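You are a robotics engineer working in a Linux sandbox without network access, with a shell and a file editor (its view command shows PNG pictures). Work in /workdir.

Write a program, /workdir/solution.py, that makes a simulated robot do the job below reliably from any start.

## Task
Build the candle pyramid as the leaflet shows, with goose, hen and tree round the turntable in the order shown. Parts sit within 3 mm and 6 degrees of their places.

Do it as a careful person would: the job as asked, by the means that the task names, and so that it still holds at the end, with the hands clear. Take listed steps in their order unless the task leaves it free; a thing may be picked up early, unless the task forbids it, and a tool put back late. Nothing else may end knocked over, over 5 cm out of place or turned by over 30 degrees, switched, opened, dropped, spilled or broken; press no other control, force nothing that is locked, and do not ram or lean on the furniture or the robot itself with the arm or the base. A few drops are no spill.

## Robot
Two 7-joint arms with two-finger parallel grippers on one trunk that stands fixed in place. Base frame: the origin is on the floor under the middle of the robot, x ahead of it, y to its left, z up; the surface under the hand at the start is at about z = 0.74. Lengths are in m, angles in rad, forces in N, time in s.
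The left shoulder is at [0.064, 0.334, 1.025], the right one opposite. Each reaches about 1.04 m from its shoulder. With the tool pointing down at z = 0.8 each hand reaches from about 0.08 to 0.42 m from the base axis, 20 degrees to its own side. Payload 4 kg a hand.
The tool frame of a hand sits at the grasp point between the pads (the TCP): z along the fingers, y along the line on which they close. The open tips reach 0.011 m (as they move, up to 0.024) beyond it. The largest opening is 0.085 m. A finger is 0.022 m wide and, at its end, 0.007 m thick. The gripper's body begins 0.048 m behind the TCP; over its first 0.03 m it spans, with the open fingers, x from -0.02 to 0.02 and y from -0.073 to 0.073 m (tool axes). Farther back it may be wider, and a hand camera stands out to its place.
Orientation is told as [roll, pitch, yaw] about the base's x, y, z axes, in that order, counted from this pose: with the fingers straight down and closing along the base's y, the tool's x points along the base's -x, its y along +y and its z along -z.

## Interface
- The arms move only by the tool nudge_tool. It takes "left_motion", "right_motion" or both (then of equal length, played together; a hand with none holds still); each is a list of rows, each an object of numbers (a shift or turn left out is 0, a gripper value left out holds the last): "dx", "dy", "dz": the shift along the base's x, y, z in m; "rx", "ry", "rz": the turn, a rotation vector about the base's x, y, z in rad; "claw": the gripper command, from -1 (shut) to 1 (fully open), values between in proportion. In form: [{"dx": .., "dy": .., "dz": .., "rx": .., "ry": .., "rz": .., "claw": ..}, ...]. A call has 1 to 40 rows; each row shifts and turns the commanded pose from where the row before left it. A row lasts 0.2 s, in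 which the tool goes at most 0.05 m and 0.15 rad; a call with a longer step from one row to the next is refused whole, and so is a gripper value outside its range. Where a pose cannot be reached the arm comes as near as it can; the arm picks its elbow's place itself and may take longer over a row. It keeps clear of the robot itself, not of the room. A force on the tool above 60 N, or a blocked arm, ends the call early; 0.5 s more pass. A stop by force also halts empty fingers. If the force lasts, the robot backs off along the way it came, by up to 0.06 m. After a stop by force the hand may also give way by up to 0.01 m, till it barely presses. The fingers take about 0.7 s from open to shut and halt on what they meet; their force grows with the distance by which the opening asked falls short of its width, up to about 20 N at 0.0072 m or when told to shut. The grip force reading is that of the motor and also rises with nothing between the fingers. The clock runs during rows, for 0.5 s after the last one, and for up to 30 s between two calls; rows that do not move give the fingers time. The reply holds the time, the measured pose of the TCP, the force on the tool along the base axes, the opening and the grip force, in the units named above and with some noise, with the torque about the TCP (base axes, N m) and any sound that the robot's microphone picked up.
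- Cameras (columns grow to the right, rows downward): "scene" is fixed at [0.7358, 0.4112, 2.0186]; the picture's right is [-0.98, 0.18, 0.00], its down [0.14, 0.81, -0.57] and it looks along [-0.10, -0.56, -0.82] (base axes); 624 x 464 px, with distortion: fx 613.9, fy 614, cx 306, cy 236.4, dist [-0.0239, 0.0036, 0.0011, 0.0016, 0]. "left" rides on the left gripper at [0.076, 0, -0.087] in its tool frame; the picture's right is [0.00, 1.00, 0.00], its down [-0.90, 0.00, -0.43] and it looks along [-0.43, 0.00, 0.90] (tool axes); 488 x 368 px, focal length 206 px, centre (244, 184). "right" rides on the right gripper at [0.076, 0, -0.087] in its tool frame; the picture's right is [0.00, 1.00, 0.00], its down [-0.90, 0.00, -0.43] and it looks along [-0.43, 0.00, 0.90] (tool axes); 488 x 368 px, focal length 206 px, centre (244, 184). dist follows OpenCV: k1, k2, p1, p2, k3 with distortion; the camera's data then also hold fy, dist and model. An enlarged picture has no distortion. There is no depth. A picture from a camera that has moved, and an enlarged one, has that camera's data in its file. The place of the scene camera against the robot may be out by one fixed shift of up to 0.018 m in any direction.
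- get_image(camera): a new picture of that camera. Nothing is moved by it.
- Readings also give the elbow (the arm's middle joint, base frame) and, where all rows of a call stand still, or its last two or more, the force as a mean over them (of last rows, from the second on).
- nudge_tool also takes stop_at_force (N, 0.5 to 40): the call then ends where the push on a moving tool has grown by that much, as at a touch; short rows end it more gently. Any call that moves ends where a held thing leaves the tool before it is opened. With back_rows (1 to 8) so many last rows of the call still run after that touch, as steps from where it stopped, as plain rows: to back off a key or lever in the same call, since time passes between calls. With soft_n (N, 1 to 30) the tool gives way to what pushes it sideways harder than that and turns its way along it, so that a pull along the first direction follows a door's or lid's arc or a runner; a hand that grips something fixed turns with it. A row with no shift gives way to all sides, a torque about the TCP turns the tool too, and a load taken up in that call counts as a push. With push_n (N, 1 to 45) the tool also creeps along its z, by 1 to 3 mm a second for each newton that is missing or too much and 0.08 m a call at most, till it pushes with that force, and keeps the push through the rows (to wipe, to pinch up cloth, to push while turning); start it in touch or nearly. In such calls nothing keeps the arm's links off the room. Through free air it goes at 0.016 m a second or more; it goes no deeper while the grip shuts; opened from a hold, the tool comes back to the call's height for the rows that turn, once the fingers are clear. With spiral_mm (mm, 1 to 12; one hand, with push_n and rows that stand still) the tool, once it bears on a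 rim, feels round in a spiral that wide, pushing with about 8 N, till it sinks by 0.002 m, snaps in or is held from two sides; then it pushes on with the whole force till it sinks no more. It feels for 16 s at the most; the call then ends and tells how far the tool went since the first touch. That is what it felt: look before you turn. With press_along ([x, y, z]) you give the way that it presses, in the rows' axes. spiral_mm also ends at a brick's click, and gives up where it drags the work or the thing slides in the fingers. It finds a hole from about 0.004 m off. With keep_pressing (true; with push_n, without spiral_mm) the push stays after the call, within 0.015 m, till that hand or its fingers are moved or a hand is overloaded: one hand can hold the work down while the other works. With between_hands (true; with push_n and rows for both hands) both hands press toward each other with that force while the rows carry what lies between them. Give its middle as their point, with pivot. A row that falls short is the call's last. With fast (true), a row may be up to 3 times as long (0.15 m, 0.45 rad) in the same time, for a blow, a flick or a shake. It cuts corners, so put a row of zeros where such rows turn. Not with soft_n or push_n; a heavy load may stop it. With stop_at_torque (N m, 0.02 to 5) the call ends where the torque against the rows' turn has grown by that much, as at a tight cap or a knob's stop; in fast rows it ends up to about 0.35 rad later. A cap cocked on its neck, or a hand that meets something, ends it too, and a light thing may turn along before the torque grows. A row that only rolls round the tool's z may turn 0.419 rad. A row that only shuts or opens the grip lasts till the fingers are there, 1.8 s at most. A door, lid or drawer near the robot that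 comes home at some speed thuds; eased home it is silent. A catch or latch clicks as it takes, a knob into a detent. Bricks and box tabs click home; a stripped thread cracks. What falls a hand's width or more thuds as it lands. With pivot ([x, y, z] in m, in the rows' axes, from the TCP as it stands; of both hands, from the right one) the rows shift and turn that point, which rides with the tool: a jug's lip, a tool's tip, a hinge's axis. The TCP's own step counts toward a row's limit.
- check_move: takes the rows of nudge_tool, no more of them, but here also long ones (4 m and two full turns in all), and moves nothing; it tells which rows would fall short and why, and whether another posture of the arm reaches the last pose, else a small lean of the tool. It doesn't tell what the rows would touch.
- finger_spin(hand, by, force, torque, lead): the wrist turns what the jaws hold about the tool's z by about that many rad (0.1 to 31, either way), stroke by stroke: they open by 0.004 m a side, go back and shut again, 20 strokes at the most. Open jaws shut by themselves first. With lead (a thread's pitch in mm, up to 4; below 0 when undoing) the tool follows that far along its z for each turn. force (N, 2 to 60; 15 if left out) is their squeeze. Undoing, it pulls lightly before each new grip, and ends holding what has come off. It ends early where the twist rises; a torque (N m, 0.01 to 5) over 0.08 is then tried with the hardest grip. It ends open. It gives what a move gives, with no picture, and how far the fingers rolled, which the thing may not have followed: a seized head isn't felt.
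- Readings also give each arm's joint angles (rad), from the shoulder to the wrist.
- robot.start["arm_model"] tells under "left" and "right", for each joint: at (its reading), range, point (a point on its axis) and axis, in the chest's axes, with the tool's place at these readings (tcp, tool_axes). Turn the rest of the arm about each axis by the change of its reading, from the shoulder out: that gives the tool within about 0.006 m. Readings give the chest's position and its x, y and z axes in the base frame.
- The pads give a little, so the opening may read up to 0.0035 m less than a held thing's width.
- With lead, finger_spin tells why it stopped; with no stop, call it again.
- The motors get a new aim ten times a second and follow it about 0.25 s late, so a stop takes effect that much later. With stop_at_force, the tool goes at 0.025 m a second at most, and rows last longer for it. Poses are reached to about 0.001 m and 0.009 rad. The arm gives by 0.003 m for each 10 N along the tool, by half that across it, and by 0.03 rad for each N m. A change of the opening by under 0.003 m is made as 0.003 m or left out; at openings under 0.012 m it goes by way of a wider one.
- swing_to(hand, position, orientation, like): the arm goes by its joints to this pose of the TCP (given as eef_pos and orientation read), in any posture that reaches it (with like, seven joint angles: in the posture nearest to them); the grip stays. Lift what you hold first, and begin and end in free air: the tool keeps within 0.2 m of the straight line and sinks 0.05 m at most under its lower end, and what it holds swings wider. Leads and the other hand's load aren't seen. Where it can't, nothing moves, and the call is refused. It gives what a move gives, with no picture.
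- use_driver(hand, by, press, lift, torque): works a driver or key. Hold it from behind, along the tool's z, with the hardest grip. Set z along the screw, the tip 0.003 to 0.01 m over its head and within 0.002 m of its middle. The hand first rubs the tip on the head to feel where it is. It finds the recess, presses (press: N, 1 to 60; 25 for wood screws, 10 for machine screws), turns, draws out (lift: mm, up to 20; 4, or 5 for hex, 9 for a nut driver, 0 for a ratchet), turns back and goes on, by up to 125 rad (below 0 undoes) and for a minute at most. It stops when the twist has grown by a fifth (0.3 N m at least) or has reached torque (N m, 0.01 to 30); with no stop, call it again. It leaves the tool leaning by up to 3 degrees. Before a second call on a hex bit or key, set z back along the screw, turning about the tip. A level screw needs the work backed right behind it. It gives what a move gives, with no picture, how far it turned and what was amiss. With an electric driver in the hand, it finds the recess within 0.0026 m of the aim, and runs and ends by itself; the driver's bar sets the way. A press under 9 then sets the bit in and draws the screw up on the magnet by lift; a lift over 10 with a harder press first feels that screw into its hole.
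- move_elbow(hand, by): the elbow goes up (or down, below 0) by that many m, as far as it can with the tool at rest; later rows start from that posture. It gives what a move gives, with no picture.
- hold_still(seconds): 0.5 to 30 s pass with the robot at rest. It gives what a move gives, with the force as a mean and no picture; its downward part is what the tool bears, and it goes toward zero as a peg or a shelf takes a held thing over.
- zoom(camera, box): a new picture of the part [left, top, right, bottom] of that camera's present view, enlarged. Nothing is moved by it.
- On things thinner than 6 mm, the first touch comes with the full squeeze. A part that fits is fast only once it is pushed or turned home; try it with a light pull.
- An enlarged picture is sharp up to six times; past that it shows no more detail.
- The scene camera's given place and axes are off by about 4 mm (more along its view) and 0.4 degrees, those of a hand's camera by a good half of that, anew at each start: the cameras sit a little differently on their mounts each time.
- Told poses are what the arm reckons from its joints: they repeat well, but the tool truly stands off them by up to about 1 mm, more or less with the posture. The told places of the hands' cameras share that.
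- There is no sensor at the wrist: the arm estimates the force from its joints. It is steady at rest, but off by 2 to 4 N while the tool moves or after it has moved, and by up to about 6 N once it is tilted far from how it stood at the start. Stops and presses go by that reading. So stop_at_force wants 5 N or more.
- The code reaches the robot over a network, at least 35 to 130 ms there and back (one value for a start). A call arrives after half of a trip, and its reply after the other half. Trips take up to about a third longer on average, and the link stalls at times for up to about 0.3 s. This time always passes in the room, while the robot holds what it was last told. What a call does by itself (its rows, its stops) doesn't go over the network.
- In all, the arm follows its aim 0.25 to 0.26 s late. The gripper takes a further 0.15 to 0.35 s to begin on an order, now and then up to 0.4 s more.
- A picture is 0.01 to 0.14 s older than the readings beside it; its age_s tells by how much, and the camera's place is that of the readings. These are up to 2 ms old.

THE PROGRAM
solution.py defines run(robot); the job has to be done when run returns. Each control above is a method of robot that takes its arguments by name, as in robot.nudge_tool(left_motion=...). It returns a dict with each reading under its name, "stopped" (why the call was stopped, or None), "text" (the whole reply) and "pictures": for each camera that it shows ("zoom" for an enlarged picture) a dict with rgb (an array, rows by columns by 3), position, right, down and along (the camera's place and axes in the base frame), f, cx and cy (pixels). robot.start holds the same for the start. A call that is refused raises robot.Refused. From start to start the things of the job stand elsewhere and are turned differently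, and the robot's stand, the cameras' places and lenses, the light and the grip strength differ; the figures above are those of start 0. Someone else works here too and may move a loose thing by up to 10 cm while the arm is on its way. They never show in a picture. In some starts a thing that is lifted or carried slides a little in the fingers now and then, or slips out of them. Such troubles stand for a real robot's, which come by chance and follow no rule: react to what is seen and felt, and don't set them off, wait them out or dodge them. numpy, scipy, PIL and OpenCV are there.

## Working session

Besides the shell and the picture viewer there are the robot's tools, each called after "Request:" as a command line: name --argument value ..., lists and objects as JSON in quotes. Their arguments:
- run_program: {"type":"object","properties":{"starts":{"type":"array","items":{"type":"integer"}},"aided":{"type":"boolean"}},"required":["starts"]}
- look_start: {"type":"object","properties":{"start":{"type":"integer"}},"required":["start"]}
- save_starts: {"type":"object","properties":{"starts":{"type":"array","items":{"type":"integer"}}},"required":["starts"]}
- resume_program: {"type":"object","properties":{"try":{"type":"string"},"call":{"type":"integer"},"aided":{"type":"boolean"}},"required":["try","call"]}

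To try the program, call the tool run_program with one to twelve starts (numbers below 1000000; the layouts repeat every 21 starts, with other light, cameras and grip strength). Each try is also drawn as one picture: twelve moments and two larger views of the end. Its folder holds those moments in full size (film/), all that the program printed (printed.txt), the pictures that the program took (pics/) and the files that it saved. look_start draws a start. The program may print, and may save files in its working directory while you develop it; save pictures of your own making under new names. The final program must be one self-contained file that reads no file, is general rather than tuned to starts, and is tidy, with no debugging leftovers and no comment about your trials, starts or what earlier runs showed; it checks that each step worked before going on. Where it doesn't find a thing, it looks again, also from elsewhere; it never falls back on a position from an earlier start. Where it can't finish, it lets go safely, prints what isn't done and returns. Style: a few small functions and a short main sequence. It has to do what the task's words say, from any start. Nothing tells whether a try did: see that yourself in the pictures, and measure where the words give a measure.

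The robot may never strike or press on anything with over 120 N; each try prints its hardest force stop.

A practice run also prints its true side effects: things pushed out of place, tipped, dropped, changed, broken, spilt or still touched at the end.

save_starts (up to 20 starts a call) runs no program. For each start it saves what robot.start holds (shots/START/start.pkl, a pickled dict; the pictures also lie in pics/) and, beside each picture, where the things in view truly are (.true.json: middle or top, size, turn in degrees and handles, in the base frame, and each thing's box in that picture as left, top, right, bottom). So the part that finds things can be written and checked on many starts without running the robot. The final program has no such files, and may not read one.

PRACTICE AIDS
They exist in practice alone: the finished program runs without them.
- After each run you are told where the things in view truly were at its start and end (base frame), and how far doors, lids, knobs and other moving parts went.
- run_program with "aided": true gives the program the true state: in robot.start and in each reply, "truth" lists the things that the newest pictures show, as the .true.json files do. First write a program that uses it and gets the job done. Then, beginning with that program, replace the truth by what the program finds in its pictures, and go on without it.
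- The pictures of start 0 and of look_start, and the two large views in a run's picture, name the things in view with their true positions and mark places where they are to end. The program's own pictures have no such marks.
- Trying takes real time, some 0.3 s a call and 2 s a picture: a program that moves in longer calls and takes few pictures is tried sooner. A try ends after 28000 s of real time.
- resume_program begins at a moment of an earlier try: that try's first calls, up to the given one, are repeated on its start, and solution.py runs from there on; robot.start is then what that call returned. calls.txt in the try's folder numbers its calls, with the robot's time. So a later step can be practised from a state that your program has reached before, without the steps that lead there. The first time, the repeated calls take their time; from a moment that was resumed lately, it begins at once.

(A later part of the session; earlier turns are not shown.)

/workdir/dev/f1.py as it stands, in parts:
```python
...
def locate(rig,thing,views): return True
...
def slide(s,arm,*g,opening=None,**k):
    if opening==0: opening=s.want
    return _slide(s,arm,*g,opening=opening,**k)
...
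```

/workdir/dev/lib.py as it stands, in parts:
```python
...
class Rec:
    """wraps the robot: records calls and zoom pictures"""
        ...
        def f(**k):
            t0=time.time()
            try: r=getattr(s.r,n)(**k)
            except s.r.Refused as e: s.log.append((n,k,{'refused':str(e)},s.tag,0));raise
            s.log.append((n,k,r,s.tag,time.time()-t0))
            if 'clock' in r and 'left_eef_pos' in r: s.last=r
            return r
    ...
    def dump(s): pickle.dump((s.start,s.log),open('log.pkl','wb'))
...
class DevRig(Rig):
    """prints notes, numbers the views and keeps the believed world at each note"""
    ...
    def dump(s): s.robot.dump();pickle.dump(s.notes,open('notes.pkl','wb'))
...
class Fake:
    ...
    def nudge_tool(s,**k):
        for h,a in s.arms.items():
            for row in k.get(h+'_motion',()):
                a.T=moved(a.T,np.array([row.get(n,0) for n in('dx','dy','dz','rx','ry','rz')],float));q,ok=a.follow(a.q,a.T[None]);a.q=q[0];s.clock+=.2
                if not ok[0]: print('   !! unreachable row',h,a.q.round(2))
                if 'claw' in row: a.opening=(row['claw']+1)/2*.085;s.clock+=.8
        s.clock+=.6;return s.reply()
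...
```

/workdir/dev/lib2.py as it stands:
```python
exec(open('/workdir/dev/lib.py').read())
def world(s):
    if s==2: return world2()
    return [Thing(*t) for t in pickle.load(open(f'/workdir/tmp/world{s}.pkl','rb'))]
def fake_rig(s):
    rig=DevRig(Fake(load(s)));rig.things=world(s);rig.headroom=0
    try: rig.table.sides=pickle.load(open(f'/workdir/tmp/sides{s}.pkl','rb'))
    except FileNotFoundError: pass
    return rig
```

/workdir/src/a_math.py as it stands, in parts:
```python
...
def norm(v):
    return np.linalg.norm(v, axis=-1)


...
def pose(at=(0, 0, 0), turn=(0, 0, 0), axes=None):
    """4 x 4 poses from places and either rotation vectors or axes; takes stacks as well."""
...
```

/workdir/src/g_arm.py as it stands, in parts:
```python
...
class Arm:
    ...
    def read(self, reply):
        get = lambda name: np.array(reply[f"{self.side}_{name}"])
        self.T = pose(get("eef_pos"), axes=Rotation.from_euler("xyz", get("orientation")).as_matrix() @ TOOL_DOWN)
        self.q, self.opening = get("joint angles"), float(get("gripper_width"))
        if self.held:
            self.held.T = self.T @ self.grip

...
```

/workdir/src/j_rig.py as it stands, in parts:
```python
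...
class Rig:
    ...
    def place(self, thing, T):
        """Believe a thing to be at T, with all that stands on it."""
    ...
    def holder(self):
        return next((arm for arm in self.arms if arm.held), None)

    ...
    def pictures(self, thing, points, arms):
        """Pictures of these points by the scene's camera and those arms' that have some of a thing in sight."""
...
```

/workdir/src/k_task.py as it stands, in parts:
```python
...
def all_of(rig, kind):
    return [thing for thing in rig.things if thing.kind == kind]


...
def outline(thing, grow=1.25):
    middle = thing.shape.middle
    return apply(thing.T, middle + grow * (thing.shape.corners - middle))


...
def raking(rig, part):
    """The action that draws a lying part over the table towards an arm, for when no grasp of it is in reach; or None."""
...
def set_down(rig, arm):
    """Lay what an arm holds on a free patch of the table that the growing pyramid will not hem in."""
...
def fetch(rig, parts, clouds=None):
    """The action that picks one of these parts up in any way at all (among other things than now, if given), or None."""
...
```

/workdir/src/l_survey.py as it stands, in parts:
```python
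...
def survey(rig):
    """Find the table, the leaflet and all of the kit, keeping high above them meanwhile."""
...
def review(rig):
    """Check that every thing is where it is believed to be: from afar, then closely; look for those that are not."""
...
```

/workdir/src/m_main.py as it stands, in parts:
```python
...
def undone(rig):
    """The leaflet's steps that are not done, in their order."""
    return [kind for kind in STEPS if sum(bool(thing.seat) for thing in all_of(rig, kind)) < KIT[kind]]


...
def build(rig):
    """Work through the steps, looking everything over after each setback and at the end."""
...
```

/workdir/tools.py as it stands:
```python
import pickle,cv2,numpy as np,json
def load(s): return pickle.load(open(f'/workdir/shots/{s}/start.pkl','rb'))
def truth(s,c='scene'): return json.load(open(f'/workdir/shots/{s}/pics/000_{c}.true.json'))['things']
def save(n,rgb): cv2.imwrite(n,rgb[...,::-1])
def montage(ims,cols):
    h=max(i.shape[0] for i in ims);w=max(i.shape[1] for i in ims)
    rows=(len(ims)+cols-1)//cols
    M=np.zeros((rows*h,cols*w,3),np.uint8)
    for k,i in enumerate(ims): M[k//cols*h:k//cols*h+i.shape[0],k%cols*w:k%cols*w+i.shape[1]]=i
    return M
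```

```bash
cd /workdir && cat src/l_survey.py && cat dev/lib.py | head -120
```

```text
# ---------------------------------------------------------------- the survey

KIT = {"stand": 1, "rack": 1, "yoke": 1, "turntable": 1, "hub": 1, "tree": 1, "hen": 1, "goose": 1, "block": 1,
       "tripod": 1, "column": 3, "candle": 3, "vane": 6}



def missing(rig):
    return [kind for kind, count in KIT.items() if len(all_of(rig, kind)) < count]


def look_from(rig, arm, target, side, elevation=58, distance=0.46):
    """Point a hand's camera at a place, from so many degrees to one side of its shoulder; False if it cannot."""
    azimuth = np.arctan2(*(arm.shoulder - target)[1::-1]) / DEG + side
    options = grid((0, -20, 20, -40, 40), (0, -12, 12, -24), (0, 0.08, 0.18))
    tools = [viewpoints(target, distance + c, bearing(azimuth + a, min(elevation + b, 85))) for a, b, c in options]
    return rig.travel(arm, np.vstack(tools), np.repeat(abs(options) @ [0.02, 0.03, 5], len(tools[0])))


def inspect(rig, places, sides=(40, -40)):
    """Enlarged pictures of these places: by the nearer free hand from either side, then by the scene's camera."""
    views, free, rig.headroom = [], [arm for arm in rig.arms if not arm.held], HEADROOM
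    for arm in free:
        mine = [place for place in places if min(free, key=lambda a: norm(a.shoulder - place)) is arm]
        mine = sorted(mine, key=lambda place: abs(place[1])) or [min(places, key=lambda p: norm(arm.shoulder - p))]
        for place, side in zip(mine + mine[-1:], itertools.cycle(sides)):
            if look_from(rig, arm, place, side):
                views += [rig.snap(arm, p + 0.17 * BALL * [1, 1, 0.5]) for p in places if norm(p - place) < 0.3]
        rig.park(arm)
    rig.headroom = 0
    return views + [rig.snap(None, place + 0.17 * BALL) for place in places]


def patches(points, radius, strays=0):
    """The middles of patches of this radius that cover the points but for so many strays, the fullest first."""
    found = []
    while len(points) > strays:
        patch = max(cKDTree(points).query_ball_point(points, radius), key=len)
        found.append((points[patch].min(0) + points[patch].max(0)) / 2)
        points = np.delete(points, patch, 0)
    return found


def spots(rig, views):
    """The middles of the patches of table in which something of the kit's colours is still unexplained."""
    cells, evidence = rig.table.cells(rig.things[0].T[:3, 3], 0.8, 0.006, [0.012]), rig.evidence(views)
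    votes = np.max([evidence.at(cells, colour) for colour in (WOOD, RED, GREEN)], 0)
    return patches(cells[votes > min(0.35, 0.7 * votes.max())], 0.15, 2)[:8]


def fill_slots(rig, holder, views):
    """Add the parts that are seen standing in a holder."""
    kinds, slots = SLOTS[holder.kind]
    evidence = rig.evidence(views)
    for T in holder.T @ slots:
        wanted = [kind for kind in kinds if kind in missing(rig)]
        if wanted and all(norm(gap(T, other.T)[:3]) > 8 * MM for other in rig.things):
            thing = max((judge(kind, [T], evidence) for kind in wanted), key=lambda t: t.score)
            rig.note("slot", thing, thing.score, gap(T, thing.T))
            if thing.match > SURE and norm(gap(T, thing.T)[:3]) < 4 * MM:
                rig.things.append(thing)


def likeness(rig, thing, views):
    """How far the pictures bear a thing out: by its edges and, as figures are much alike in those, by its colours."""
    colours = Evidence(views, [], rig.table).score(thing.kind, thing.T[None])[0] if thing.kind in FIGURES else 0
    return match(thing, views, rig.things, 0.7 * MM)[0] + min(colours, 0.1)


def fill_seats(rig, views):
    """Add the missing parts that are seen to sit in their seats."""
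    for kind in STEPS:
        while rig.part and kind in missing(rig) and (seats := free_seats(rig, kind)):
            seen = [(judge(kind, [seat.rest(seat.poses()[0])], rig.evidence(views)), seat) for seat in seats]
            worth = [likeness(rig, t, views_of(t, views)) * within(seat.error(t.T), 12, 20) for t, seat in seen]
            thing, seat = seen[np.argmax(worth)]
            rig.note("seat", thing, worth, seat.error(thing.T))
            if max(worth) < SURE + 0.05:
                break
            if likeness(rig, Thing(kind, seat.rest(thing.T)), views_of(thing, views)) > max(worth) - 0.1:
                thing.T = seat.rest(thing.T)
            thing.seat = seat if seat.takes(thing, 1.4) else None
            rig.things.append(thing)


def take_stock(rig, views, centre, radius):
    """Add the missing things that the pictures show beyond doubt; holders also serve to correct the cameras."""
    def add(kind, sure):
        thing = find(kind, rig.evidence(views), centre, radius)
        rig.note("found", thing, thing.score - thing.match)
        rig.things += [thing] * bool(thing.match > sure)
        return thing.match > sure

    for _ in range(2):
        if any([add(kind, SURE - 0.15) for kind in missing(rig) if kind in SLOTS]):
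            flat = rig.things[:1] + [thing for thing in rig.things if thing.kind in SLOTS]
            best = [view for thing in flat for view in views_of(thing, [v for v in views if v.enlarged], 12)]
            for reach in (7 * MM, 4 * MM):
                fit(flat, list(dict.fromkeys(best)), [FLAT] * len(flat), rig.things, reach, calibrate=True)
            rig.note("calib", *flat, *[gap(np.eye(4), c.fix) for c in dict.fromkeys(v.camera for v in views)])
        fill_seats(rig, views)
        for holder in [thing for thing in rig.things if thing.kind in SLOTS]:
            fill_slots(rig, holder, views)
        for kind in missing(rig):
            while kind not in SLOTS and kind in missing(rig) and add(kind, SURE + 0.12 * any(k in SLOTS for k in missing(rig))):
                pass


def search(rig, views, places, radius):
    """Look at these places, then wherever something is unexplained, till nothing of the kit is missing."""
    centre, rig.leads = np.mean(places, 0), []
    for sides in np.roll([(40, -40), (0, 75), (-75, 20), (55, -20)], -rig.setbacks, 0):
        views = views + inspect(rig, places, sides)
        take_stock(rig, views, centre, radius + norm(places - centre).max())
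        if not set(missing(rig)) - {"block", "tripod"}:
            return
        views += [rig.snap(None, apply(rig.things[0].T, 0.65 * BALL * [1, 1, 0]))]
        places, centre, radius = spots(rig, views)[:4] or places, rig.things[0].T[:3, 3], 0.5


def align_scene(base, view):
    """Shift the scene camera so that it sees the base where the hands' cameras do."""
    shifts = grid(*[np.arange(-42, 43, 1.5) * MM] * 2, [0])
    shift = shifts[edge_votes(view, pose(shifts) @ base.T, contour(base, view, count=150), 1.6).argmax()]
    view.camera.fix = inv(view.told) @ pose(-shift) @ view.T
    fit([base], [view], [np.full(6, 1e-5)], reach=3 * MM, calibrate=True)


def find_base(rig):
    """Find the pyramid's base and correct the cameras on it; returns the pictures that were taken."""
    wide = [rig.snap(arm) for arm in (None, *rig.arms)]
    for azimuth in (0, 45, -45, 80, -80):
        centre, close = find("base", rig.evidence(wide), 0.55 * X, 0.9).T[:3, 3] + 0.02 * Z, []
        scene = rig.snap(None, centre + 0.2 * BALL)
        for arm in rig.arms:
            for side in (-45, 45):
                if look_from(rig, arm, centre, side):
                    close.append(rig.snap(arm, centre + 0.17 * BALL))
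                    wide.append(rig.snap(arm))
            rig.park(arm)
        base = find("base", rig.evidence(close or wide), centre, 0.16)
        base.T[2, 3] = TABLE
        fit([base], close, [FLAT], reach=6 * MM, calibrate=True)
        rig.note("base", base, close, base.T[:3, 3])
        if base.match > SURE:
            align_scene(base, scene)
            rig.things.append(base)
            return close + [scene] + wide
        for arm in rig.arms:
            arm.camera.fix = np.eye(4)
            if look_from(rig, arm, polar(0.75, azimuth, TABLE), 0):
                wide.append(rig.snap(arm))
            rig.park(arm)
    raise Trouble("the pyramid's base was not found")


def survey(rig):
    """Find the table, the leaflet and all of the kit, keeping high above them meanwhile."""
    rig.headroom = HEADROOM
    for arm in rig.arms:
        rig.park(arm)
    views = find_base(rig)
    wide, centre = [view for view in views if not view.enlarged], rig.things[0].T[:3, 3]
    rig.table.height = centre[2]
    rig.things.append(find_leaflet(rig.evidence(wide), centre))
    rig.table.trace(rig.evidence(wide), centre)
    search(rig, views, spots(rig, wide) or [centre], 0.3)


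def belied(rig, thing, views):
    """Whether pictures from afar cast doubt on a thing's place."""
    views = views_of(thing, views)
    if match(thing, views, rig.things, 1.5 * MM)[1] < 0.35:
        return False
    trial = Thing(thing.kind, thing.T)
    fit([trial], views, [LOOSE], [t for t in rig.things if t is not thing], 5 * MM)
    rig.note("doubted", thing, match(thing, views, rig.things, 1.5 * MM), trial, gap(thing.T, trial.T))
    return trial.match < SURE or not within(gap(thing.T, trial.T), 4, 8)


def follow_base(rig, views):
    """Find the base again after it was shifted, and all that stands on it with it."""
    base, others = rig.things[0], [t for t in rig.things[1:] if not t.seat]
    found = find("base", Evidence(views, others, rig.table), base.T[:3, 3], 0.25)
    rig.note("base", found, views, gap(base.T, found.T))
    if found.match > SURE:
        rig.place(base, min(found.T @ yawed(np.arange(3) * 120 * DEG), key=lambda T: norm(gap(base.T, T)[3:])))


def follow_rotor(rig, rotor, views):
    """Find the turntable or the hub again after it may have spun by any angle; the one does not take the other along."""
    before, count, worth = rotor.T, ROTORS[rotor.kind], []
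    riders, hubs = ([(t, t.T) for t in rig.riders(rotor) if (t.kind in ROTORS) is spins] for spins in (False, True))
    follow_spin(rig, rotor, views, anyhow=bool(riders))
    poses = [before, *rotor.T @ yawed(np.arange(count) * 2 * np.pi / count)]
    if riders and rotor.kind == "turntable":
        turns = about(before, np.arange(-180, 180, 2) * DEG)
        colours = Evidence(views, [t for t in rig.things if t.kind in ("yoke", "column")], rig.table)
        poses.append(turns[sum(colours.score(t.kind, turns @ T) for t, T in riders).argmax()] @ before)
    for T in poses:
        rig.place(rotor, T)
        worth.append(sum(likeness(rig, thing, views) for thing in [rotor] + [t for t, _ in riders]))
    rig.note("riders", rotor, worth, gap(before, np.array(poses))[:, 5] / DEG)
    rig.place(rotor, poses[np.argmax(worth - np.minimum(0.6 * abs(gap(before, np.array(poses))[:, 5]), 0.15))])
    for hub, T in hubs:
        rig.place(hub, T)


def recheck(rig, thing, views):
    """Fit a doubted thing to close pictures. If it is in plain sight and they do not show it, it is forgotten."""
    views, seat = views_of(thing, views), thing.seat
    hidden = sum(match(thing, views, rig.things)) < 0.6
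    if not hidden and locate(rig, thing, views, LOOSE if thing.kind in FITS else FLAT) and (seat or thing.match > SURE - 0.04):
        if seat and not within(gap(seat.rest(thing.T), thing.T), 7, 15):
            for rider in rig.riders(thing):
                rig.forget(rider)
            thing.seat = None
    elif thing.kind == "base":
        follow_base(rig, views)
    elif not hidden:
        rig.forget(thing)


def puzzling(rig, thing):
    """Whether a loose part had better be found afresh: it has failed again and again, or may be in its seat after all."""
    loose = thing.kind in FITS and not thing.seat
    return loose and (thing.failures > 1 or rig.setbacks > 1 and any(s.grips(thing) for s in free_seats(rig, thing.kind)))


def review(rig):
    """Check that every thing is where it is believed to be: from afar, then closely; look for those that are not."""
    for arm in rig.arms:
        rig.park(arm)
    standing = [t for t in rig.things if t.kind != "leaflet" and all(t is not arm.held for arm in rig.arms)]
    standing.sort(key=lambda t: STEPS.index(t.kind) if t.kind in STEPS else -1)
    middles = {t: apply(t.T, t.shape.middle[None])[0] for t in standing}
    views = [rig.snap(None, place + 0.2 * BALL) for place in patches(np.array(list(middles.values())), 0.13)]
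    rotors = [t for t in standing if t.kind in ROTORS and t.seat]
    for rotor in rotors:
        follow_rotor(rig, rotor, views_of(rotor, views))
    if doubted := [t for t in standing if belied(rig, t, views)]:
        views = inspect(rig, patches(np.array([middles[t] for t in doubted]), 0.14))
    for thing in standing:
        if thing in rig.things and thing in rotors and set([thing] + rig.riders(thing)) & set(doubted):
            follow_rotor(rig, thing, views_of(thing, views))
        if thing in rig.things and thing in doubted:
            recheck(rig, thing, views)
        elif thing in rig.things and puzzling(rig, thing):
            rig.forget(thing)
    rig.note("review", views, missing(rig))
    if rig.leads or set(missing(rig)) & set(STEPS):
        search(rig, views, patches(np.array(rig.leads or [rig.things[0].T[:3, 3]]), 0.12), 0.25)
"""dev loader: exec all src files into the caller's namespace"""
import glob,sys,pickle,time
sys.path.insert(0,'/workdir')
from tools import load,truth,save,montage
for _f in sorted(glob.glob('/workdir/src/*.py')): exec(compile(open(_f).read(),_f,'exec'))
np.set_printoptions(precision=4,suppress=True,linewidth=170)
KIND={'pyramid base':'base','turned column':'column','pyramid candle':'candle','pyramid turntable':'turntable','wooden goose':'goose','wooden hen':'hen','wooden apple tree':'tree','pyramid yoke':'yoke','vane hub':'hub','pyramid vane':'vane'}
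def rough_things(tr):
    out=[]
    for t in tr:
        k=KIND[t['name']];sh=SHAPES[k];T=pose(t['centre'],Z*t['yaw']*DEG)
        mid=sh.middle*[0,0,1] if k in('goose','hen') else sh.middle
        out.append(Thing(k,T@pose(-mid)))
    return out
class Rec:
    """wraps the robot: records calls and zoom pictures"""
    def __init__(s,robot): s.r=robot;s.start=robot.start;s.Refused=robot.Refused;s.log=[];s.tag='';s.last=robot.start
    def __getattr__(s,n):
        def f(**k):
            t0=time.time()
            try: r=getattr(s.r,n)(**k)
            except s.r.Refused as e: s.log.append((n,k,{'refused':str(e)},s.tag,0));raise
            s.log.append((n,k,r,s.tag,time.time()-t0))
            if 'clock' in r and 'left_eef_pos' in r: s.last=r
            return r
        return f
    def dump(s): pickle.dump((s.start,s.log),open('log.pkl','wb'))
def fmt(x):
    if isinstance(x,Thing): return f'{x.kind}({x.match:.2f})'
    if isinstance(x,np.ndarray) and x.shape==(6,): return '['+' '.join(f'{v:.1f}' for v in x[:3]*1000)+' | '+' '.join(f'{v:.1f}' for v in x[3:]/DEG)+']'
    if isinstance(x,(float,np.floating)): return f'{x:.4g}'
    if isinstance(x,list) and x and isinstance(x[0],View): return 'v'+','.join(str(getattr(v,'n','?')) for v in x)
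    if isinstance(x,list): return '['+' '.join(map(fmt,x))+']'
    return str(x)
class DevRig(Rig):
    """prints notes, numbers the views and keeps the believed world at each note"""
    def __init__(s,robot): Rig.__init__(s,robot);s.nv=0;s.notes=[];s.out=open('notes.txt','w');s.t0=time.process_time()
    def snap(s,*a,**k):
        v=Rig.snap(s,*a,**k);v.n=s.nv;s.nv+=1;return v
    def note(s,*a):
        r=s.robot;line=f"{len(getattr(r,'log',()))} t={getattr(r,'last',{}).get('clock',0):.0f} c={time.process_time()-s.t0:.0f} "+' '.join(map(fmt,a));s.out.write(line+'\n');s.out.flush()
        vs=next((x for x in a if isinstance(x,list) and x and isinstance(x[0],View)),[])
        s.notes.append(dict(line=line,clock=getattr(r,'last',{}).get('clock',0),seats=[t.seat and (s.things.index(t.seat.anchor),t.seat.local) for t in s.things],hands=[(a.held and s.things.index(a.held),a.grip,a.width,a.aim) for a in s.arms],views=[v.n for v in vs],things=[(t.kind,t.T.copy()) for t in s.things],focus=[s.things.index(x) for x in a if isinstance(x,Thing) and x in s.things],table=(s.table.height,s.table.sides),fix={c.name:c.fix for c in [x.camera for x in s.arms]+[s.scene]}))
    def dump(s): s.robot.dump();pickle.dump(s.notes,open('notes.pkl','wb'))
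def E(x,y,z,*a): return pose((x,y,z),axes=Rotation.from_euler('xyz',a or (0,0,0),degrees=True).as_matrix())
def world2():
    W=[('base',E(.7006,.1316,.74,0,0,-90)),('turntable',E(.5522,.5329,.7406,-18.07,-9.02,46.9)@pose(3*MM*Z)),('yoke',E(.7999,.4666,.7473,-3.78,-6.54,-124.75)),
     ('goose',E(.5462,.1027,.74,0,0,131.3)),('hen',E(.534,.045,.74,0,0,37.7)),('tree',E(.6065,-.3096,.74)),('hub',E(.6005,-.4068,.74,0,0,78.7)),
     ('stand',E(.6391,.3448,.74)),('rack',E(.7002,-.1952,.74)),('block',E(.5991,.5226,.74,0,0,3.7)),('tripod',E(.7837,.3712,.74,0,0,32.2)),('leaflet',E(.9415,.088,.74))]
    W+=[('column',E(.6697,y,.7546)) for y in(.2897,.3447,.4)]+[('candle',E(.6092,y,.7537)) for y in(.29,.345,.4)]
    W+=[('vane',E(.7005,y,.7736,-3.2,0,0)) for y in(-.0576,-.1126,-.2226)]+[('vane',E(.8982,-.0398,.7521,-64.6,0,-100.8)),('vane',E(.6104,-.1311,.752,-64,0,50.8)),('vane',E(.5281,-.1701,.752,-64,0,79.4))]
    return [Thing(k,T) for k,T in W]

class Fake:
    """kinematics only"""
    class Refused(Exception): pass
    def __init__(s,start): s.start=start;s.arms={k:Arm(start,k) for k in('left','right')};s.clock=0
    def reply(s):
        r={'stopped':None,'clock':s.clock}
        for k,a in s.arms.items():
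            r.update({k+'_eef_pos':a.T[:3,3],k+'_orientation':Rotation.from_matrix(a.T[:3,:3]@TOOL_DOWN).as_euler('xyz'),k+'_joint angles':a.q,k+'_gripper_width':a.opening,k+'_force':np.zeros(3),k+'_finger_force':0})
        return r
    def swing_to(s,hand,position,orientation,like):
        a=s.arms[hand];s.clock+=.7+abs(a.q-like).max()/.34;a.q=np.array(like);a.T=a.forward(a.q[None])[0][0];return s.reply()
    def nudge_tool(s,**k):
        for h,a in s.arms.items():
            for row in k.get(h+'_motion',()):
                a.T=moved(a.T,np.array([row.get(n,0) for n in('dx','dy','dz','rx','ry','rz')],float));q,ok=a.follow(a.q,a.T[None]);a.q=q[0];s.clock+=.2
                if not ok[0]: print('   !! unreachable row',h,a.q.round(2))
                if 'claw' in row: a.opening=(row['claw']+1)/2*.085;s.clock+=.8
        s.clock+=.6;return s.reply()
    def zoom(s,camera,box):
        p=dict(s.start['pictures'][camera]);p['rgb']=np.zeros((8,8,3),np.uint8);s.clock+=.15
        return {'pictures':{'zoom':p},'stopped':None}

def restore(rig,note):
    rig.things=[Thing(k,T) for k,T in note['things']]
    for t,s in zip(rig.things,note['seats']):
        if s: t.seat=Seat(t.kind,rig.things[s[0]],np.zeros(3));t.seat.local=s[1];rig.part=t
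    for a,(h,grip,width,aim) in zip(rig.arms,note['hands']):
        a.held,a.grip,a.width,a.aim=(rig.things[h] if h else None),grip,width,aim
    for c in [a.camera for a in rig.arms]+[rig.scene]: c.fix=note['fix'][c.name]
    rig.table.height,rig.table.sides=note.get('table',(rig.things[0].T[2,3] if rig.things else TABLE,rig.table.sides))
```

```bash
cd /workdir && sed -n 1,135p src/i_grasp.py
```

```text
# ---------------------------------------------------------------- ways to hold the parts

def holds(point, width, tilts, cost=0.0, bites=(10,), across=Y, up=Z):
    """Grasps at a point of a part: they close along across and come from up, tilted about across.

    The bite is how far the finger tips reach past the point. Rows are tool pose, width and cost.
    """
    rows = []
    for tilt, side, bite in itertools.product(tilts, (1, -1), bites):
        y, z = side * unit(across), -pose(turn=unit(across) * tilt * DEG)[:3, :3] @ unit(up)
        tool = pose(np.multiply(point, MM) - z * (finger_tip(width * MM) - bite * MM),
                    axes=np.array([np.cross(y, z), y, z]).T)
        rows.append((tool, width * MM, cost + 0.06 * max(0, 7 - bite)))
    return rows


def nips(point, width, tilts, cost=0.0, depth=8, across=Y, up=Z):
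    """Like holds, for a flat piece with this point on its top: the pads' lowest corner goes so deep down its sides."""
    rows, up = [], unit(up)
    pad = grid(np.linspace(-11, 11, 23) * MM, [0], finger_tip(width * MM) - np.arange(30) * MM)
    for tool, *rest in holds(point, width, tilts, cost, (7,), across, up):
        offsets = apply(tool, pad) - np.multiply(point, MM)
        top = (offsets @ up).min() + depth * MM
        patch = offsets[offsets @ up < top].mean(0)
        rows.append((pose((patch @ up - top) * up - patch) @ tool, *rest))
    return rows


def rolled(degrees):
    """Closing line and way in of a grasp that is rolled about the part's x."""
    R = pose(turn=X * degrees * DEG)[:3, :3]
    return dict(across=R @ Y, up=R @ Z)


def tilts(low, high):
    return range(low, high + 1, 15)


def bird_holds():
    rows = holds((0, 0, 3), 22, tilts(90, 180), 1.5, (4,), X, Z) + holds((0, 0, 3), 22, tilts(-180, -90), 1.5, (4,), X, Z)
    for roll in (0, 12, -12, 22, -22, 32, -32, 45, -45, 65, -65, 90, -90):
        girth = np.hypot(16.8 * np.cos(roll * DEG), 17.8 * np.sin(roll * DEG))
        for x in (-1, -7):
            rows += holds((x, 0, 21), girth, tilts(-60, 60), 0.008 * abs(roll) - 0.03 * x, (6,), **rolled(roll))
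    return rows


def vane_holds():
    rows = nips((14, 0, 0), 10.2, tilts(-45, 0), 1, up=-Z)
    rows += nips((14, 0, 10.5), 10.2, tilts(-60, 60), 0, 7.8) + nips((19, 0, 10.5), 10.2, tilts(-60, 60), 0.1, 7)
    for roll, x in itertools.product((90, -90), (17.5, 20)):
        rows += nips((x, -5.1 * np.sign(roll), 5.25), 10.5, tilts(-60, 60), 0.6, **rolled(roll))
    for point, up in (((0, -4.6, -13.5), (0, -0.9, 0.44)), ((0, -3.9, -13.5), -Y), ((0, 3.9, -13.5), Y)):
        rows += nips(point, 7.8, tilts(-60, 60), 0.8, 6.5, X, up)
    rows += holds((0, 0, -14), 7.8, tilts(90, 270), 1, (6,))
    for x, cost in ((55, 1.4), (88, 1.8)):
        rows += holds((x, 0, 5), 2.5, range(0, 360, 20), cost, (8,), **rolled(BLADE_ROLL + 90))
    return rows


def awkward_vane_holds():
    """Shallow, far-out and cornerwise grasps, good enough to fetch a vane from where no other will do."""
    rows = []
    for roll, askew in itertools.product(range(0, 360, 90), (0, 32, 45, 58)):
        way, width = rolled(roll + askew), 8.35 * (np.cos(askew * DEG) + np.sin(askew * DEG)) + 2
        flat = [(1, 7, 2), (7, 5.5, 2), (14, 5, 2), (21, 5.5, 2)]
        cornerwise = [(x, width / 2 + past, 5.5 - 0.3 * past + 0.02 * abs(askew - 45)) for x in (11, 17) for past in (6.5, 8.5)]
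        for x, depth, cost in cornerwise if askew else flat:
            rows += nips(way["up"] * width / 2 + (x, 0, 5.25), width, tilts(-60, 60), cost, depth, **way)
    for angle, side, z in itertools.product(range(0, 360, 15), (-7, 7), (-10, -14)):
        aside = pose(turn=X * angle * DEG)[:3, 1]
        rows += holds(z * Z + side * aside, 7.8, [angle], 2.5, (3.5,), X)
    return rows


def yoke_holds():
    rows = []
    for y, cost in ((34, 0), (44, 0.2)):
        rows += nips((0, y, 12), 18, tilts(-75, 75), cost, 9, X) + nips((0, y, 0), 18, tilts(-75, 75), cost, 9, X, -Z)
    for across in polar(1, range(-75, 76, 15)):
        rows += nips((0, SOCKET_CIRCLE, 12), 29.8, tilts(-60, 60), 1, 9, across)
    return rows


def grasp_rows(kind):
    """A kind's grasps, and how many times a turn about its z repeats them."""
    if kind == "turntable":
        return sum((holds((0, 0, z), 8, tilts(0, 135), c) for z, c in ((70, 0), (105, 0.1), (148, 0.3))), []), 24
    if kind == "column":
        return (holds((0, 0, 64), 15.4, tilts(45, 135)) + holds((0, 0, 114.7), 19, tilts(0, 120), 0.3)
                + holds((0, 0, 14.5), 19, tilts(60, 180), 1)), 24
    if kind == "candle":
        return sum((holds((0, 0, z), 14, tilts(0, 180), c) for z, c in ((14, 0.5), (42, 0), (61, 0.1))), []), 24
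    if kind == "yoke":
        return yoke_holds(), 3
    if kind == "hub":
        knob = holds((0, 0, 42), 15.8, tilts(0, 105), 0, (6, 11)) + nips((0, 0, 47.5), 15.8, tilts(0, 75), 1, 6.3)
        return knob + holds((0, 0, 17), 62, tilts(0, 180), 0.6, (7,)), 24
    if kind == "tree":
        crown = [holds((0, 0, 37), 26.8, tilts(0, 105), 0.008 * abs(r), (7,), **rolled(r)) for r in (0, 25, -25)]
        return sum(crown, []) + holds((0, 0, 3), 22, tilts(90, 180), 1.5, (4,)), 24
    if kind == "vane":
        return vane_holds(), 1
    return bird_holds(), 1


@functools.cache
def grasps_of(kind, awkward=False):
    """Tool poses in the part's frame, widths and costs of the grasps that suit it, and their symmetry."""
    rows, repeats = grasp_rows(kind)
    rows += awkward_vane_holds() if awkward and kind == "vane" else []
    skin = SHAPES[kind].skin[:, :3]
    space = Space(-1, [skin])

    def suits(tool, width, _):
        local, tip = apply(inv(tool), skin), finger_tip(width)
        between = (abs(local - (tip - 0.019) * Z) < [0.011, width / 2 + GRIP_PLAY, 0.019]).all(1)
        points, radii = hand_points(whole_mm(width + GRIP_PLAY))
        return (between.any() and abs(local[between, 1]).max() < width / 2 + 0.7 * MM
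                and space.clearance(apply(backed(tool), points), radii).min() > GRIP_ROOM)

    tools, widths, costs = map(np.array, zip(*[row for row in rows if suits(*row)]))
    return tools, widths, costs, yawed(np.arange(repeats) * 2 * np.pi / repeats)


def backed(tool, shares=(0, 0.15, 0.35, 0.65, 1)):
    return tool @ pose(np.outer(shares, -STAND_OFF * Z))


class Access:
    """What it costs an arm to get at tool poses (a row of them for each grasp) and to lift from there.

    The costs start out hopeful; settle checks the best pose of one row in full.
```

```bash
cd /workdir && grep -c "" runs/01[4-7]*/notes.txt; grep -H -E "trouble" runs/01[4-7]*/notes.txt | cut -c1-150; grep -l -i -E "slip|moved|someone" runs/*/printed.txt runs/*/calls.txt 2>/dev/null | head; ls runs/017_start35 | head -20
```

```text
runs/014_start2/notes.txt:365
runs/014_start3/notes.txt:381
runs/014_start4/notes.txt:401
runs/015_start22/notes.txt:453
runs/015_start26/notes.txt:2434
runs/015_start44/notes.txt:309
runs/016_start11/notes.txt:686
runs/016_start16/notes.txt:675
runs/016_start44/notes.txt:475
runs/017_start32/notes.txt:40
runs/017_start35/notes.txt:500
runs/017_start37/notes.txt:556
runs/014_start4/notes.txt:568 t=787 c=286 trouble the hub would not go in
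runs/014_start4/notes.txt:591 t=819 c=290 trouble no way was found to bring a goose to its place
runs/014_start4/notes.txt:602 t=826 c=291 trouble no way was found to bring a goose to its place
runs/014_start4/notes.txt:612 t=830 c=293 trouble no way was found to bring a goose to its place
runs/014_start4/notes.txt:622 t=833 c=294 trouble no way was found to bring a goose to its place
runs/015_start22/notes.txt:186 t=311 c=120 trouble the turntable is not seen where it should be
runs/015_start22/notes.txt:219 t=342 c=125 trouble the turntable is not seen where it should be
runs/015_start26/notes.txt:129 t=186 c=113 trouble the left hand did not get its hold on the goose
runs/015_start26/notes.txt:161 t=222 c=117 trouble the left hand did not get its hold on the goose
runs/015_start26/notes.txt:193 t=257 c=121 trouble the left hand did not get its hold on the goose
runs/015_start26/notes.txt:814 t=1088 c=273 trouble the hub is not seen where it should be
runs/015_start44/notes.txt:400 t=524 c=175 trouble the base is not seen where it should be
runs/016_start11/notes.txt:127 t=304 c=262 trouble no way was found for the right arm
runs/016_start11/notes.txt:226 t=504 c=301 trouble the hen is not seen where it should be
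runs/016_start11/notes.txt:321 t=626 c=321 trouble the turntable is not seen where it should be
runs/016_start11/notes.txt:408 t=758 c=347 trouble the turntable is not seen where it should be
runs/016_start11/notes.txt:464 t=862 c=385 trouble no way was found to bring a hen to its place
runs/016_start11/notes.txt:1086 t=1677 c=517 trouble the vane would not go in
runs/016_start16/notes.txt:528 t=692 c=234 trouble the hub is not seen where it should be
runs/016_start16/notes.txt:599 t=809 c=282 trouble the left hand did not get its hold on the vane
runs/016_start16/notes.txt:691 t=942 c=304 trouble the left hand did not get its hold on the vane
runs/016_start16/notes.txt:770 t=1103 c=365 trouble no way was found to bring a column to its place
runs/016_start16/notes.txt:837 t=1246 c=412 trouble no way was found to bring a column to its place
runs/016_start16/notes.txt:904 t=1384 c=453 trouble no way was found to bring a column to its place
runs/016_start44/notes.txt:437 t=572 c=228 trouble the hub slipped out of the right hand
runs/017_start35/notes.txt:562 t=829 c=334 trouble the right arm was stopped on its way: it fell short
runs/017_start35/notes.txt:582 t=856 c=338 trouble the right arm was stopped on its way: it fell short
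runs/017_start35/notes.txt:601 t=880 c=341 trouble the right arm was stopped on its way: it fell short
runs/017_start35/notes.txt:620 t=903 c=343 trouble the right arm was stopped on its way: it fell short
runs/017_start35/notes.txt:639 t=924 c=345 trouble the right arm was stopped on its way: it fell short
runs/017_start35/notes.txt:800 t=1186 c=386 trouble no place was found to pass the vane from hand to hand
runs/017_start37/notes.txt:733 t=1013 c=292 trouble the left hand did not get its hold on the vane
runs/017_start37/notes.txt:760 t=1060 c=301 trouble no way was found to bring a goose to its place
runs/017_start37/notes.txt:782 t=1097 c=311 trouble no way was found to bring a goose to its place
runs/017_start37/notes.txt:817 t=1161 c=321 trouble no way was found to bring a goose to its place
runs/017_start37/notes.txt:838 t=1193 c=327 trouble no way was found to bring a goose to its place
runs/017_start37/notes.txt:884 t=1276 c=344 trouble the right arm was stopped on its way: it fell short
runs/005_start9/printed.txt
runs/007_start2/printed.txt
runs/009_start2/printed.txt
runs/009_start23/printed.txt
runs/016_start44/printed.txt
runs/017_start32/printed.txt
calls.txt
film
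film.png
log.pkl
notes.pkl
notes.txt
pics
printed.txt
solution.py
```

```bash
cd /workdir && cat > dev/exp1.py <<'EOF'
import os
os.environ['OPENBLAS_NUM_THREADS']='1'
exec(open('/workdir/dev/lib.py').read())
import traceback
class Enough(Exception): pass
class CappedRig(DevRig):
    def note(s,*a):
        DevRig.note(s,*a)
        s.troubles=getattr(s,'troubles',0)+(a[0]=='trouble')
        if s.troubles>=MAX_TROUBLES or time.time()-s.w0>60*MAX_MINUTES: s.troubles=-99;s.w0=time.time();raise Enough
MAX_TROUBLES,MAX_MINUTES=12,36
def attempt(rig,name,f):
    rig.note('EXP',name)
    try:
        a=f()
        if a is None: rig.note('EXP no plan');return False
        a();return True
    except Trouble as t:
        rig.note('trouble',t)
        try: review(rig)
        except Trouble as t: rig.note('trouble',t)
        return False
def lying(rig): return sorted([t for t in all_of(rig,'vane') if t.T[2,2]<.8],key=lambda t:-t.T[0,3])
def corner_fetch(rig,part):
    global grasps_of
    real=grasps_of;tools,widths,costs,turns=real('vane',True);keep=(widths>12.5*MM)
    grasps_of=lambda k,a=False:(tools[keep],widths[keep],costs[keep],turns) if a else real(k)
    try: return fetch(rig,[part])
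    finally: grasps_of=real
def lay(rig):
    if rig.holder():
        arm=rig.holder();rig.slide(arm,pose(.05*Z)@arm.aim);t=arm.held;b=t.T;locate(rig,t,rig.pictures(t,outline(t,1.5),[arm]))
        attempt(rig,'set_down',lambda:(lambda:set_down(rig,arm)))
def look(rig): attempt(rig,'review',lambda:(lambda:review(rig)))
def shift(rig,things,d,yaw=0):
    c=things[0].T[:3,3].copy()
    for t in things: rig.place(t,pose(c+np.r_[d,0],Z*yaw*DEG)@pose(-c)@t.T)
    rig.note('EXP shifted',things[0],np.array(d))
def with_parts(rig,kind):
    h=all_of(rig,kind)[0]
    return [h]+[t for t in rig.things if norm((h.T@SLOTS[kind][1]-t.T)[:,:3,3]).min()<5*MM]
def inject(table):
    global advance,insert
    real,real_insert=advance,insert
    def adv(rig):
        k=due(rig)[0]
        if not rig.holder() and ('move',k) in table: table.pop(('move',k))(rig)
        real(rig)
    def ins(rig,arm,seat):
        if table.pop(('drop',arm.held.kind),None):
            rig.note('EXP drop');rig.robot.nudge_tool(**{arm.side+'_motion':[{'claw':.3},{},{}]});rig.slide(arm,opening=0)
        real_insert(rig,arm,seat)
    advance,insert=adv,ins
def run(robot):
    rig=CappedRig(Rec(robot));rig.w0=time.time();n=int(os.getcwd().split('start')[-1].split('/')[0].split('_')[0])%21 if 'start' in os.getcwd() else -1
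    try:
        survey(rig)
        if n<0:
            far=lying(rig)[0].T[:2,3];n=15 if norm(far-[.87,-.2])<.04 else 16 if norm(far-[.87,.36])<.04 else 3
        rig.note('EXP layout',n,[t.T[:3,3] for t in lying(rig)])
        if n==15:
            attempt(rig,'rake far',lambda:raking(rig,lying(rig)[0]));look(rig)
            for t in lying(rig)[-2:]:
                attempt(rig,'corner',lambda:corner_fetch(rig,t) if t in rig.things else None);lay(rig)
            look(rig)
            inject({('move','turntable'):lambda r:shift(r,all_of(r,'turntable'),(.05,-.06),20),('move','hen'):lambda r:shift(r,[r.things[0]],(-.04,.05),15)})
        elif n==16:
            attempt(rig,'fetch far',lambda:fetch(rig,[lying(rig)[0]]));lay(rig);look(rig)
            attempt(rig,'rake',lambda:raking(rig,lying(rig)[0]));look(rig)
            shift(rig,with_parts(rig,'stand'),(.05,.05),10)
            for _ in range(2):
                if attempt(rig,'fetch column',lambda:fetch(rig,all_of(rig,'column'))) and rig.holder(): break
            lay(rig);look(rig)
            inject({('drop','goose'):1})
        else:
            attempt(rig,'rake far',lambda:raking(rig,lying(rig)[0]));look(rig)
            inject({('move','goose'):lambda r:shift(r,all_of(r,'goose'),(.06,.06),40),('drop','hen'):1,('drop','column'):1})
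        build(rig);rig.note('end',undone(rig))
        print('undone',undone(rig))
    except Enough: print('cut short; undone',undone(rig))
    except Exception: traceback.print_exc(file=sys.stdout)
    finally: rig.dump()
EOF
cp dev/exp1.py solution.py; export OPENBLAS_NUM_THREADS=1; python3 -c "
import ast;ast.parse(open('solution.py').read())
exec(open('solution.py').read())
tools,widths,costs,turns=grasps_of('vane',True);print(np.unique(widths.round(4),return_counts=True))
"; grep -n "def " dev/lib2.py; cat dev/f1.py | head -40
```

```text
(array([0.0025, 0.0078, 0.0102, 0.0104, 0.0105, 0.0135, 0.0138]), array([ 56, 145,  36, 194,  52, 201, 107]))
2:def world(s):
5:def fake_rig(s):
"""dry run on saved worlds: python3 dev/f1.py "[0,1]" """
exec(open('/workdir/dev/lib2.py').read())
import traceback
def locate(rig,thing,views): return True
def follow_spin(*a,**k): pass
def measure(rig,thing,seat): return seat.error(thing.T)
Rig.pictures=lambda *a: []
def stayed(*a): return True
_slide=Rig.slide
def slide(s,arm,*g,opening=None,**k):
    if opening==0: opening=s.want
    return _slide(s,arm,*g,opening=opening,**k)
Rig.slide=slide
_close=close_on
def close_on(rig,arm,thing,width,tool): rig.want=width;return _close(rig,arm,thing,width,tool)
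for s in eval(sys.argv[1]):
    rig=fake_rig(s);out=[];T0=time.time();plans=[]
    rig.note=lambda *a: plans.append(a) if a[0]=='plan' else None
    t0=time.time();H=[t for t in rig.things if t.kind in STEPS and hemmed_in(rig,t)];out.append(f'hemmed {[t.kind for t in H]} {time.time()-t0:.0f}s')
    for t in H:
        try:
            a=fetch(rig,[t])
            if not a: raise Trouble('cannot fetch')
            a();set_down(rig,rig.holder());out.append(f'->{t.T[:2,3].round(2)}')
        except Trouble as e:
            out.append(f'**{e}**')
            for a in rig.arms: a.held=None
    for n in range(150):
        todo=[k for k in undone(rig) if any(not t.seat for t in all_of(rig,k))]
        if not todo: break
        kind=todo[0];t0=time.time();plans.clear()
        try:
            action=plan(rig,kind)
            if not action: raise Trouble('no plan')
            name=action.func.__name__;p=plans[-1] if plans else (0,0,0,'-');t1=time.time()-t0
            action()
            if name not in('put','pick') or p[2]>(6.5 if kind=='vane' else 2.5) or time.time()-t0>8: out.append(f"{kind[:4]}:{name[:4]}{p[3][0]}({p[2]:.1f}"+(f",{p[6]:.0f}d" if name=='spin' else '')+(f",w{p[5][-1]*1000:.0f}" if kind=='vane' and name=='pick' else '')+(f",{t1:.0f}s+{time.time()-t0-t1:.0f}" if time.time()-t0>8 else '')+')')
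        except Trouble as e:
            out.append(f'**{kind} FAIL {e} {time.time()-t0:.0f}s**')
            t=next((a.held for a in rig.arms if a.held),None) or next(t for t in all_of(rig,kind) if not t.seat)
```

Request:
run_program --starts '[15,16,3]' --aided true

```text
start 15: the program ran to its end; ended at 1120 s after 744 calls; force stops 0; side effects: pyr vane is still touched; picture: runs/018_start15/film.png
truly, at the start (base frame, m): pyramid base middle [0.704, 0.108, 0.764], turned -82.0 degrees; turned column middle [0.609, 0.418, 0.82], turned -80.0 degrees; pyramid candle middle [0.549, 0.408, 0.791], turned -80.0 degrees; turned column middle [0.618, 0.364, 0.82], turned -80.0 degrees; pyramid candle middle [0.559, 0.353, 0.791], turned -80.0 degrees; turned column middle [0.628, 0.31, 0.82], turned -80.0 degrees; pyramid candle middle [0.569, 0.299, 0.791], turned -80.0 degrees; pyramid turntable middle [0.537, 0.624, 0.819], turned 121.0 degrees; wooden goose middle [0.555, -0.165, 0.765], turned 173.0 degrees; wooden hen middle [0.615, -0.147, 0.759], turned -24.0 degrees; wooden apple tree middle [0.53, -0.267, 0.765], turned -132.0 degrees; pyramid yoke middle [0.799, 0.436, 0.749], turned 166.0 degrees; vane hub middle [0.577, -0.37, 0.767], turned -163.0 degrees; pyramid vane middle [0.879, -0.151, 0.751], turned 82.0 degrees; pyramid vane middle [0.895, 0.023, 0.751], turned -130.0 degrees; pyramid vane middle [0.753, -0.176, 0.772], turned -1.0 degrees
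truly, at the end (base frame, m): pyramid base middle [0.704, 0.108, 0.764], turned -82.0 degrees; turned column middle [0.658, 0.166, 0.837], turned -108.0 degrees; pyramid candle middle [0.739, 0.195, 0.809], turned -61.0 degrees; turned column middle [0.777, 0.119, 0.837], turned -62.0 degrees; pyramid candle middle [0.611, 0.095, 0.809], turned -95.0 degrees; turned column middle [0.676, 0.04, 0.837], turned -26.0 degrees; pyramid candle middle [0.761, 0.034, 0.809], turned -97.0 degrees; pyramid turntable middle [0.703, 0.108, 0.853], turned 82.0 degrees; wooden goose middle [0.692, 0.14, 0.818], turned -157.0 degrees; wooden hen middle [0.682, 0.083, 0.812], turned -37.0 degrees; wooden apple tree middle [0.737, 0.104, 0.818], turned 30.0 degrees; pyramid yoke middle [0.696, 0.091, 0.895], turned 158.0 degrees; pyramid vane middle [0.888, -0.258, 0.901], turned 15.0 degrees; pyramid vane middle [0.647, 0.064, 0.946], turned -143.0 degrees; pyramid vane middle [0.762, 0.152, 0.943], turned 38.0 degrees; pyramid vane middle [0.784, -0.445, 0.751], turned -145.0 degrees
Setback: the turntable is not where it was.
Setback: the turntable is not seen where it should be.
cut short; undone ['vane']

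start 16: the program ran to its end; ended at 1196 s after 613 calls; force stops 0; side effects: none; picture: runs/018_start16/film.png
truly, at the start (base frame, m): pyramid base middle [0.473, 0.721, 0.764], turned -133.0 degrees; turned column middle [0.245, 0.712, 0.82], turned -53.0 degrees; pyramid candle middle [0.197, 0.676, 0.791], turned -53.0 degrees; turned column middle [0.278, 0.668, 0.82], turned -53.0 degrees; pyramid candle middle [0.23, 0.632, 0.791], turned -53.0 degrees; turned column middle [0.311, 0.624, 0.82], turned -53.0 degrees; pyramid candle middle [0.263, 0.588, 0.791], turned -53.0 degrees; pyramid turntable middle [0.049, 0.837, 0.819], turned -18.0 degrees; wooden goose middle [0.435, 0.488, 0.765], turned 69.0 degrees; wooden hen middle [0.651, 0.236, 0.759], turned 132.0 degrees; wooden apple tree middle [0.394, 0.52, 0.765], turned -152.0 degrees; pyramid yoke middle [0.326, 0.917, 0.751], turned 54.0 degrees; vane hub middle [0.705, 0.184, 0.767], turned -95.0 degrees; pyramid vane middle [0.692, 0.612, 0.751], turned -100.0 degrees; pyramid vane middle [0.633, 0.506, 0.772], turned 54.0 degrees; pyramid vane middle [0.651, 0.365, 0.751], turned 106.0 degrees
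truly, at the end (base frame, m): pyramid base middle [0.473, 0.721, 0.764], turned -133.0 degrees; turned column middle [0.181, 1.05, 0.805], turned -131.0 degrees; pyramid candle middle [0.197, 0.676, 0.791], turned -53.0 degrees; turned column middle [0.278, 0.668, 0.82], turned -53.0 degrees; pyramid candle middle [0.23, 0.632, 0.791], turned -53.0 degrees; turned column middle [0.311, 0.624, 0.82], turned -53.0 degrees; pyramid candle middle [0.263, 0.588, 0.791], turned -53.0 degrees; pyramid turntable middle [0.473, 0.721, 0.853], turned -60.0 degrees; wooden goose middle [0.502, 0.678, 0.778], turned 1.0 degrees; wooden hen middle [0.651, 0.236, 0.759], turned 132.0 degrees; wooden apple tree middle [0.394, 0.52, 0.765], turned -152.0 degrees; pyramid yoke middle [0.326, 0.917, 0.751], turned 54.0 degrees; vane hub middle [0.705, 0.184, 0.767], turned -95.0 degrees; pyramid vane middle [0.635, 0.603, 0.748], turned -75.0 degrees; pyramid vane middle [0.633, 0.506, 0.772], turned 54.0 degrees; pyramid vane middle [0.651, 0.365, 0.751], turned 106.0 degrees
Setback: the goose slipped out of the left hand.
Setback: no way was found to bring a goose to its place.
Setback: no way was found to bring a goose to its place.
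Setback: no way was found to bring a goose to its place.
Setback: no way was found to bring a goose to its place.
Setback: no way was found to bring a goose to its place.
cut short; undone ['goose', 'hen', 'tree', 'column', 'yoke', 'candle', 'hub', 'vane']

start 3: the program ran to its end; ended at 1281 s after 645 calls; force stops 0; side effects: none; picture: runs/018_start3/film.png
truly, at the start (base frame, m): pyramid base middle [0.704, 0.106, 0.764], turned -94.0 degrees; turned column middle [0.697, 0.4, 0.82], turned -86.0 degrees; pyramid candle middle [0.638, 0.396, 0.791], turned -86.0 degrees; turned column middle [0.702, 0.346, 0.82], turned -86.0 degrees; pyramid candle middle [0.642, 0.341, 0.791], turned -86.0 degrees; turned column middle [0.706, 0.291, 0.82], turned -86.0 degrees; pyramid candle middle [0.646, 0.286, 0.791], turned -86.0 degrees; pyramid turntable middle [0.545, 0.55, 0.821], turned -104.0 degrees; wooden goose middle [0.62, -0.066, 0.765], turned 165.0 degrees; wooden hen middle [0.571, -0.134, 0.759], turned -154.0 degrees; wooden apple tree middle [0.886, -0.438, 0.765], turned -23.0 degrees; pyramid yoke middle [0.856, 0.375, 0.762], turned 148.0 degrees; vane hub middle [0.549, -0.292, 0.767], turned 99.0 degrees; pyramid vane middle [0.751, -0.073, 0.772], turned -1.0 degrees; pyramid vane middle [0.751, -0.128, 0.772], turned -1.0 degrees; pyramid vane middle [0.679, -0.216, 0.76], turned 29.0 degrees
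truly, at the end (base frame, m): pyramid base middle [0.704, 0.106, 0.764], turned -94.0 degrees; turned column middle [0.697, 0.4, 0.82], turned -86.0 degrees; pyramid candle middle [0.638, 0.396, 0.791], turned -86.0 degrees; turned column middle [0.702, 0.346, 0.82], turned -86.0 degrees; pyramid candle middle [0.642, 0.341, 0.791], turned -86.0 degrees; turned column middle [0.706, 0.291, 0.82], turned -86.0 degrees; pyramid candle middle [0.646, 0.286, 0.791], turned -86.0 degrees; pyramid turntable middle [0.704, 0.106, 0.853], turned -138.0 degrees; wooden goose middle [0.682, 0.133, 0.818], turned -138.0 degrees; wooden hen middle [0.71, 0.088, 0.802], turned -58.0 degrees; wooden apple tree middle [0.886, -0.438, 0.765], turned -23.0 degrees; pyramid yoke middle [0.856, 0.375, 0.762], turned 148.0 degrees; vane hub middle [0.549, -0.292, 0.767], turned 99.0 degrees; pyramid vane middle [0.751, -0.073, 0.772], turned -1.0 degrees; pyramid vane middle [0.751, -0.128, 0.772], turned -1.0 degrees; pyramid vane middle [0.679, -0.216, 0.76], turned 29.0 degrees
Setback: no way was found to bring a goose to its place.
Setback: no way was found to bring a goose to its place.
Setback: the hen slipped out of the left hand.
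Setback: no way was found to bring a hen to its place.
Setback: no way was found to bring a hen to its place.
Setback: no way was found to bring a hen to its place.
Setback: no way was found to bring a hen to its place.
Setback: no way was found to bring a hen to its place.
Setback: no way was found to bring a hen to its place.
cut short; undone ['hen', 'tree', 'column', 'yoke', 'candle', 'hub', 'vane']
```

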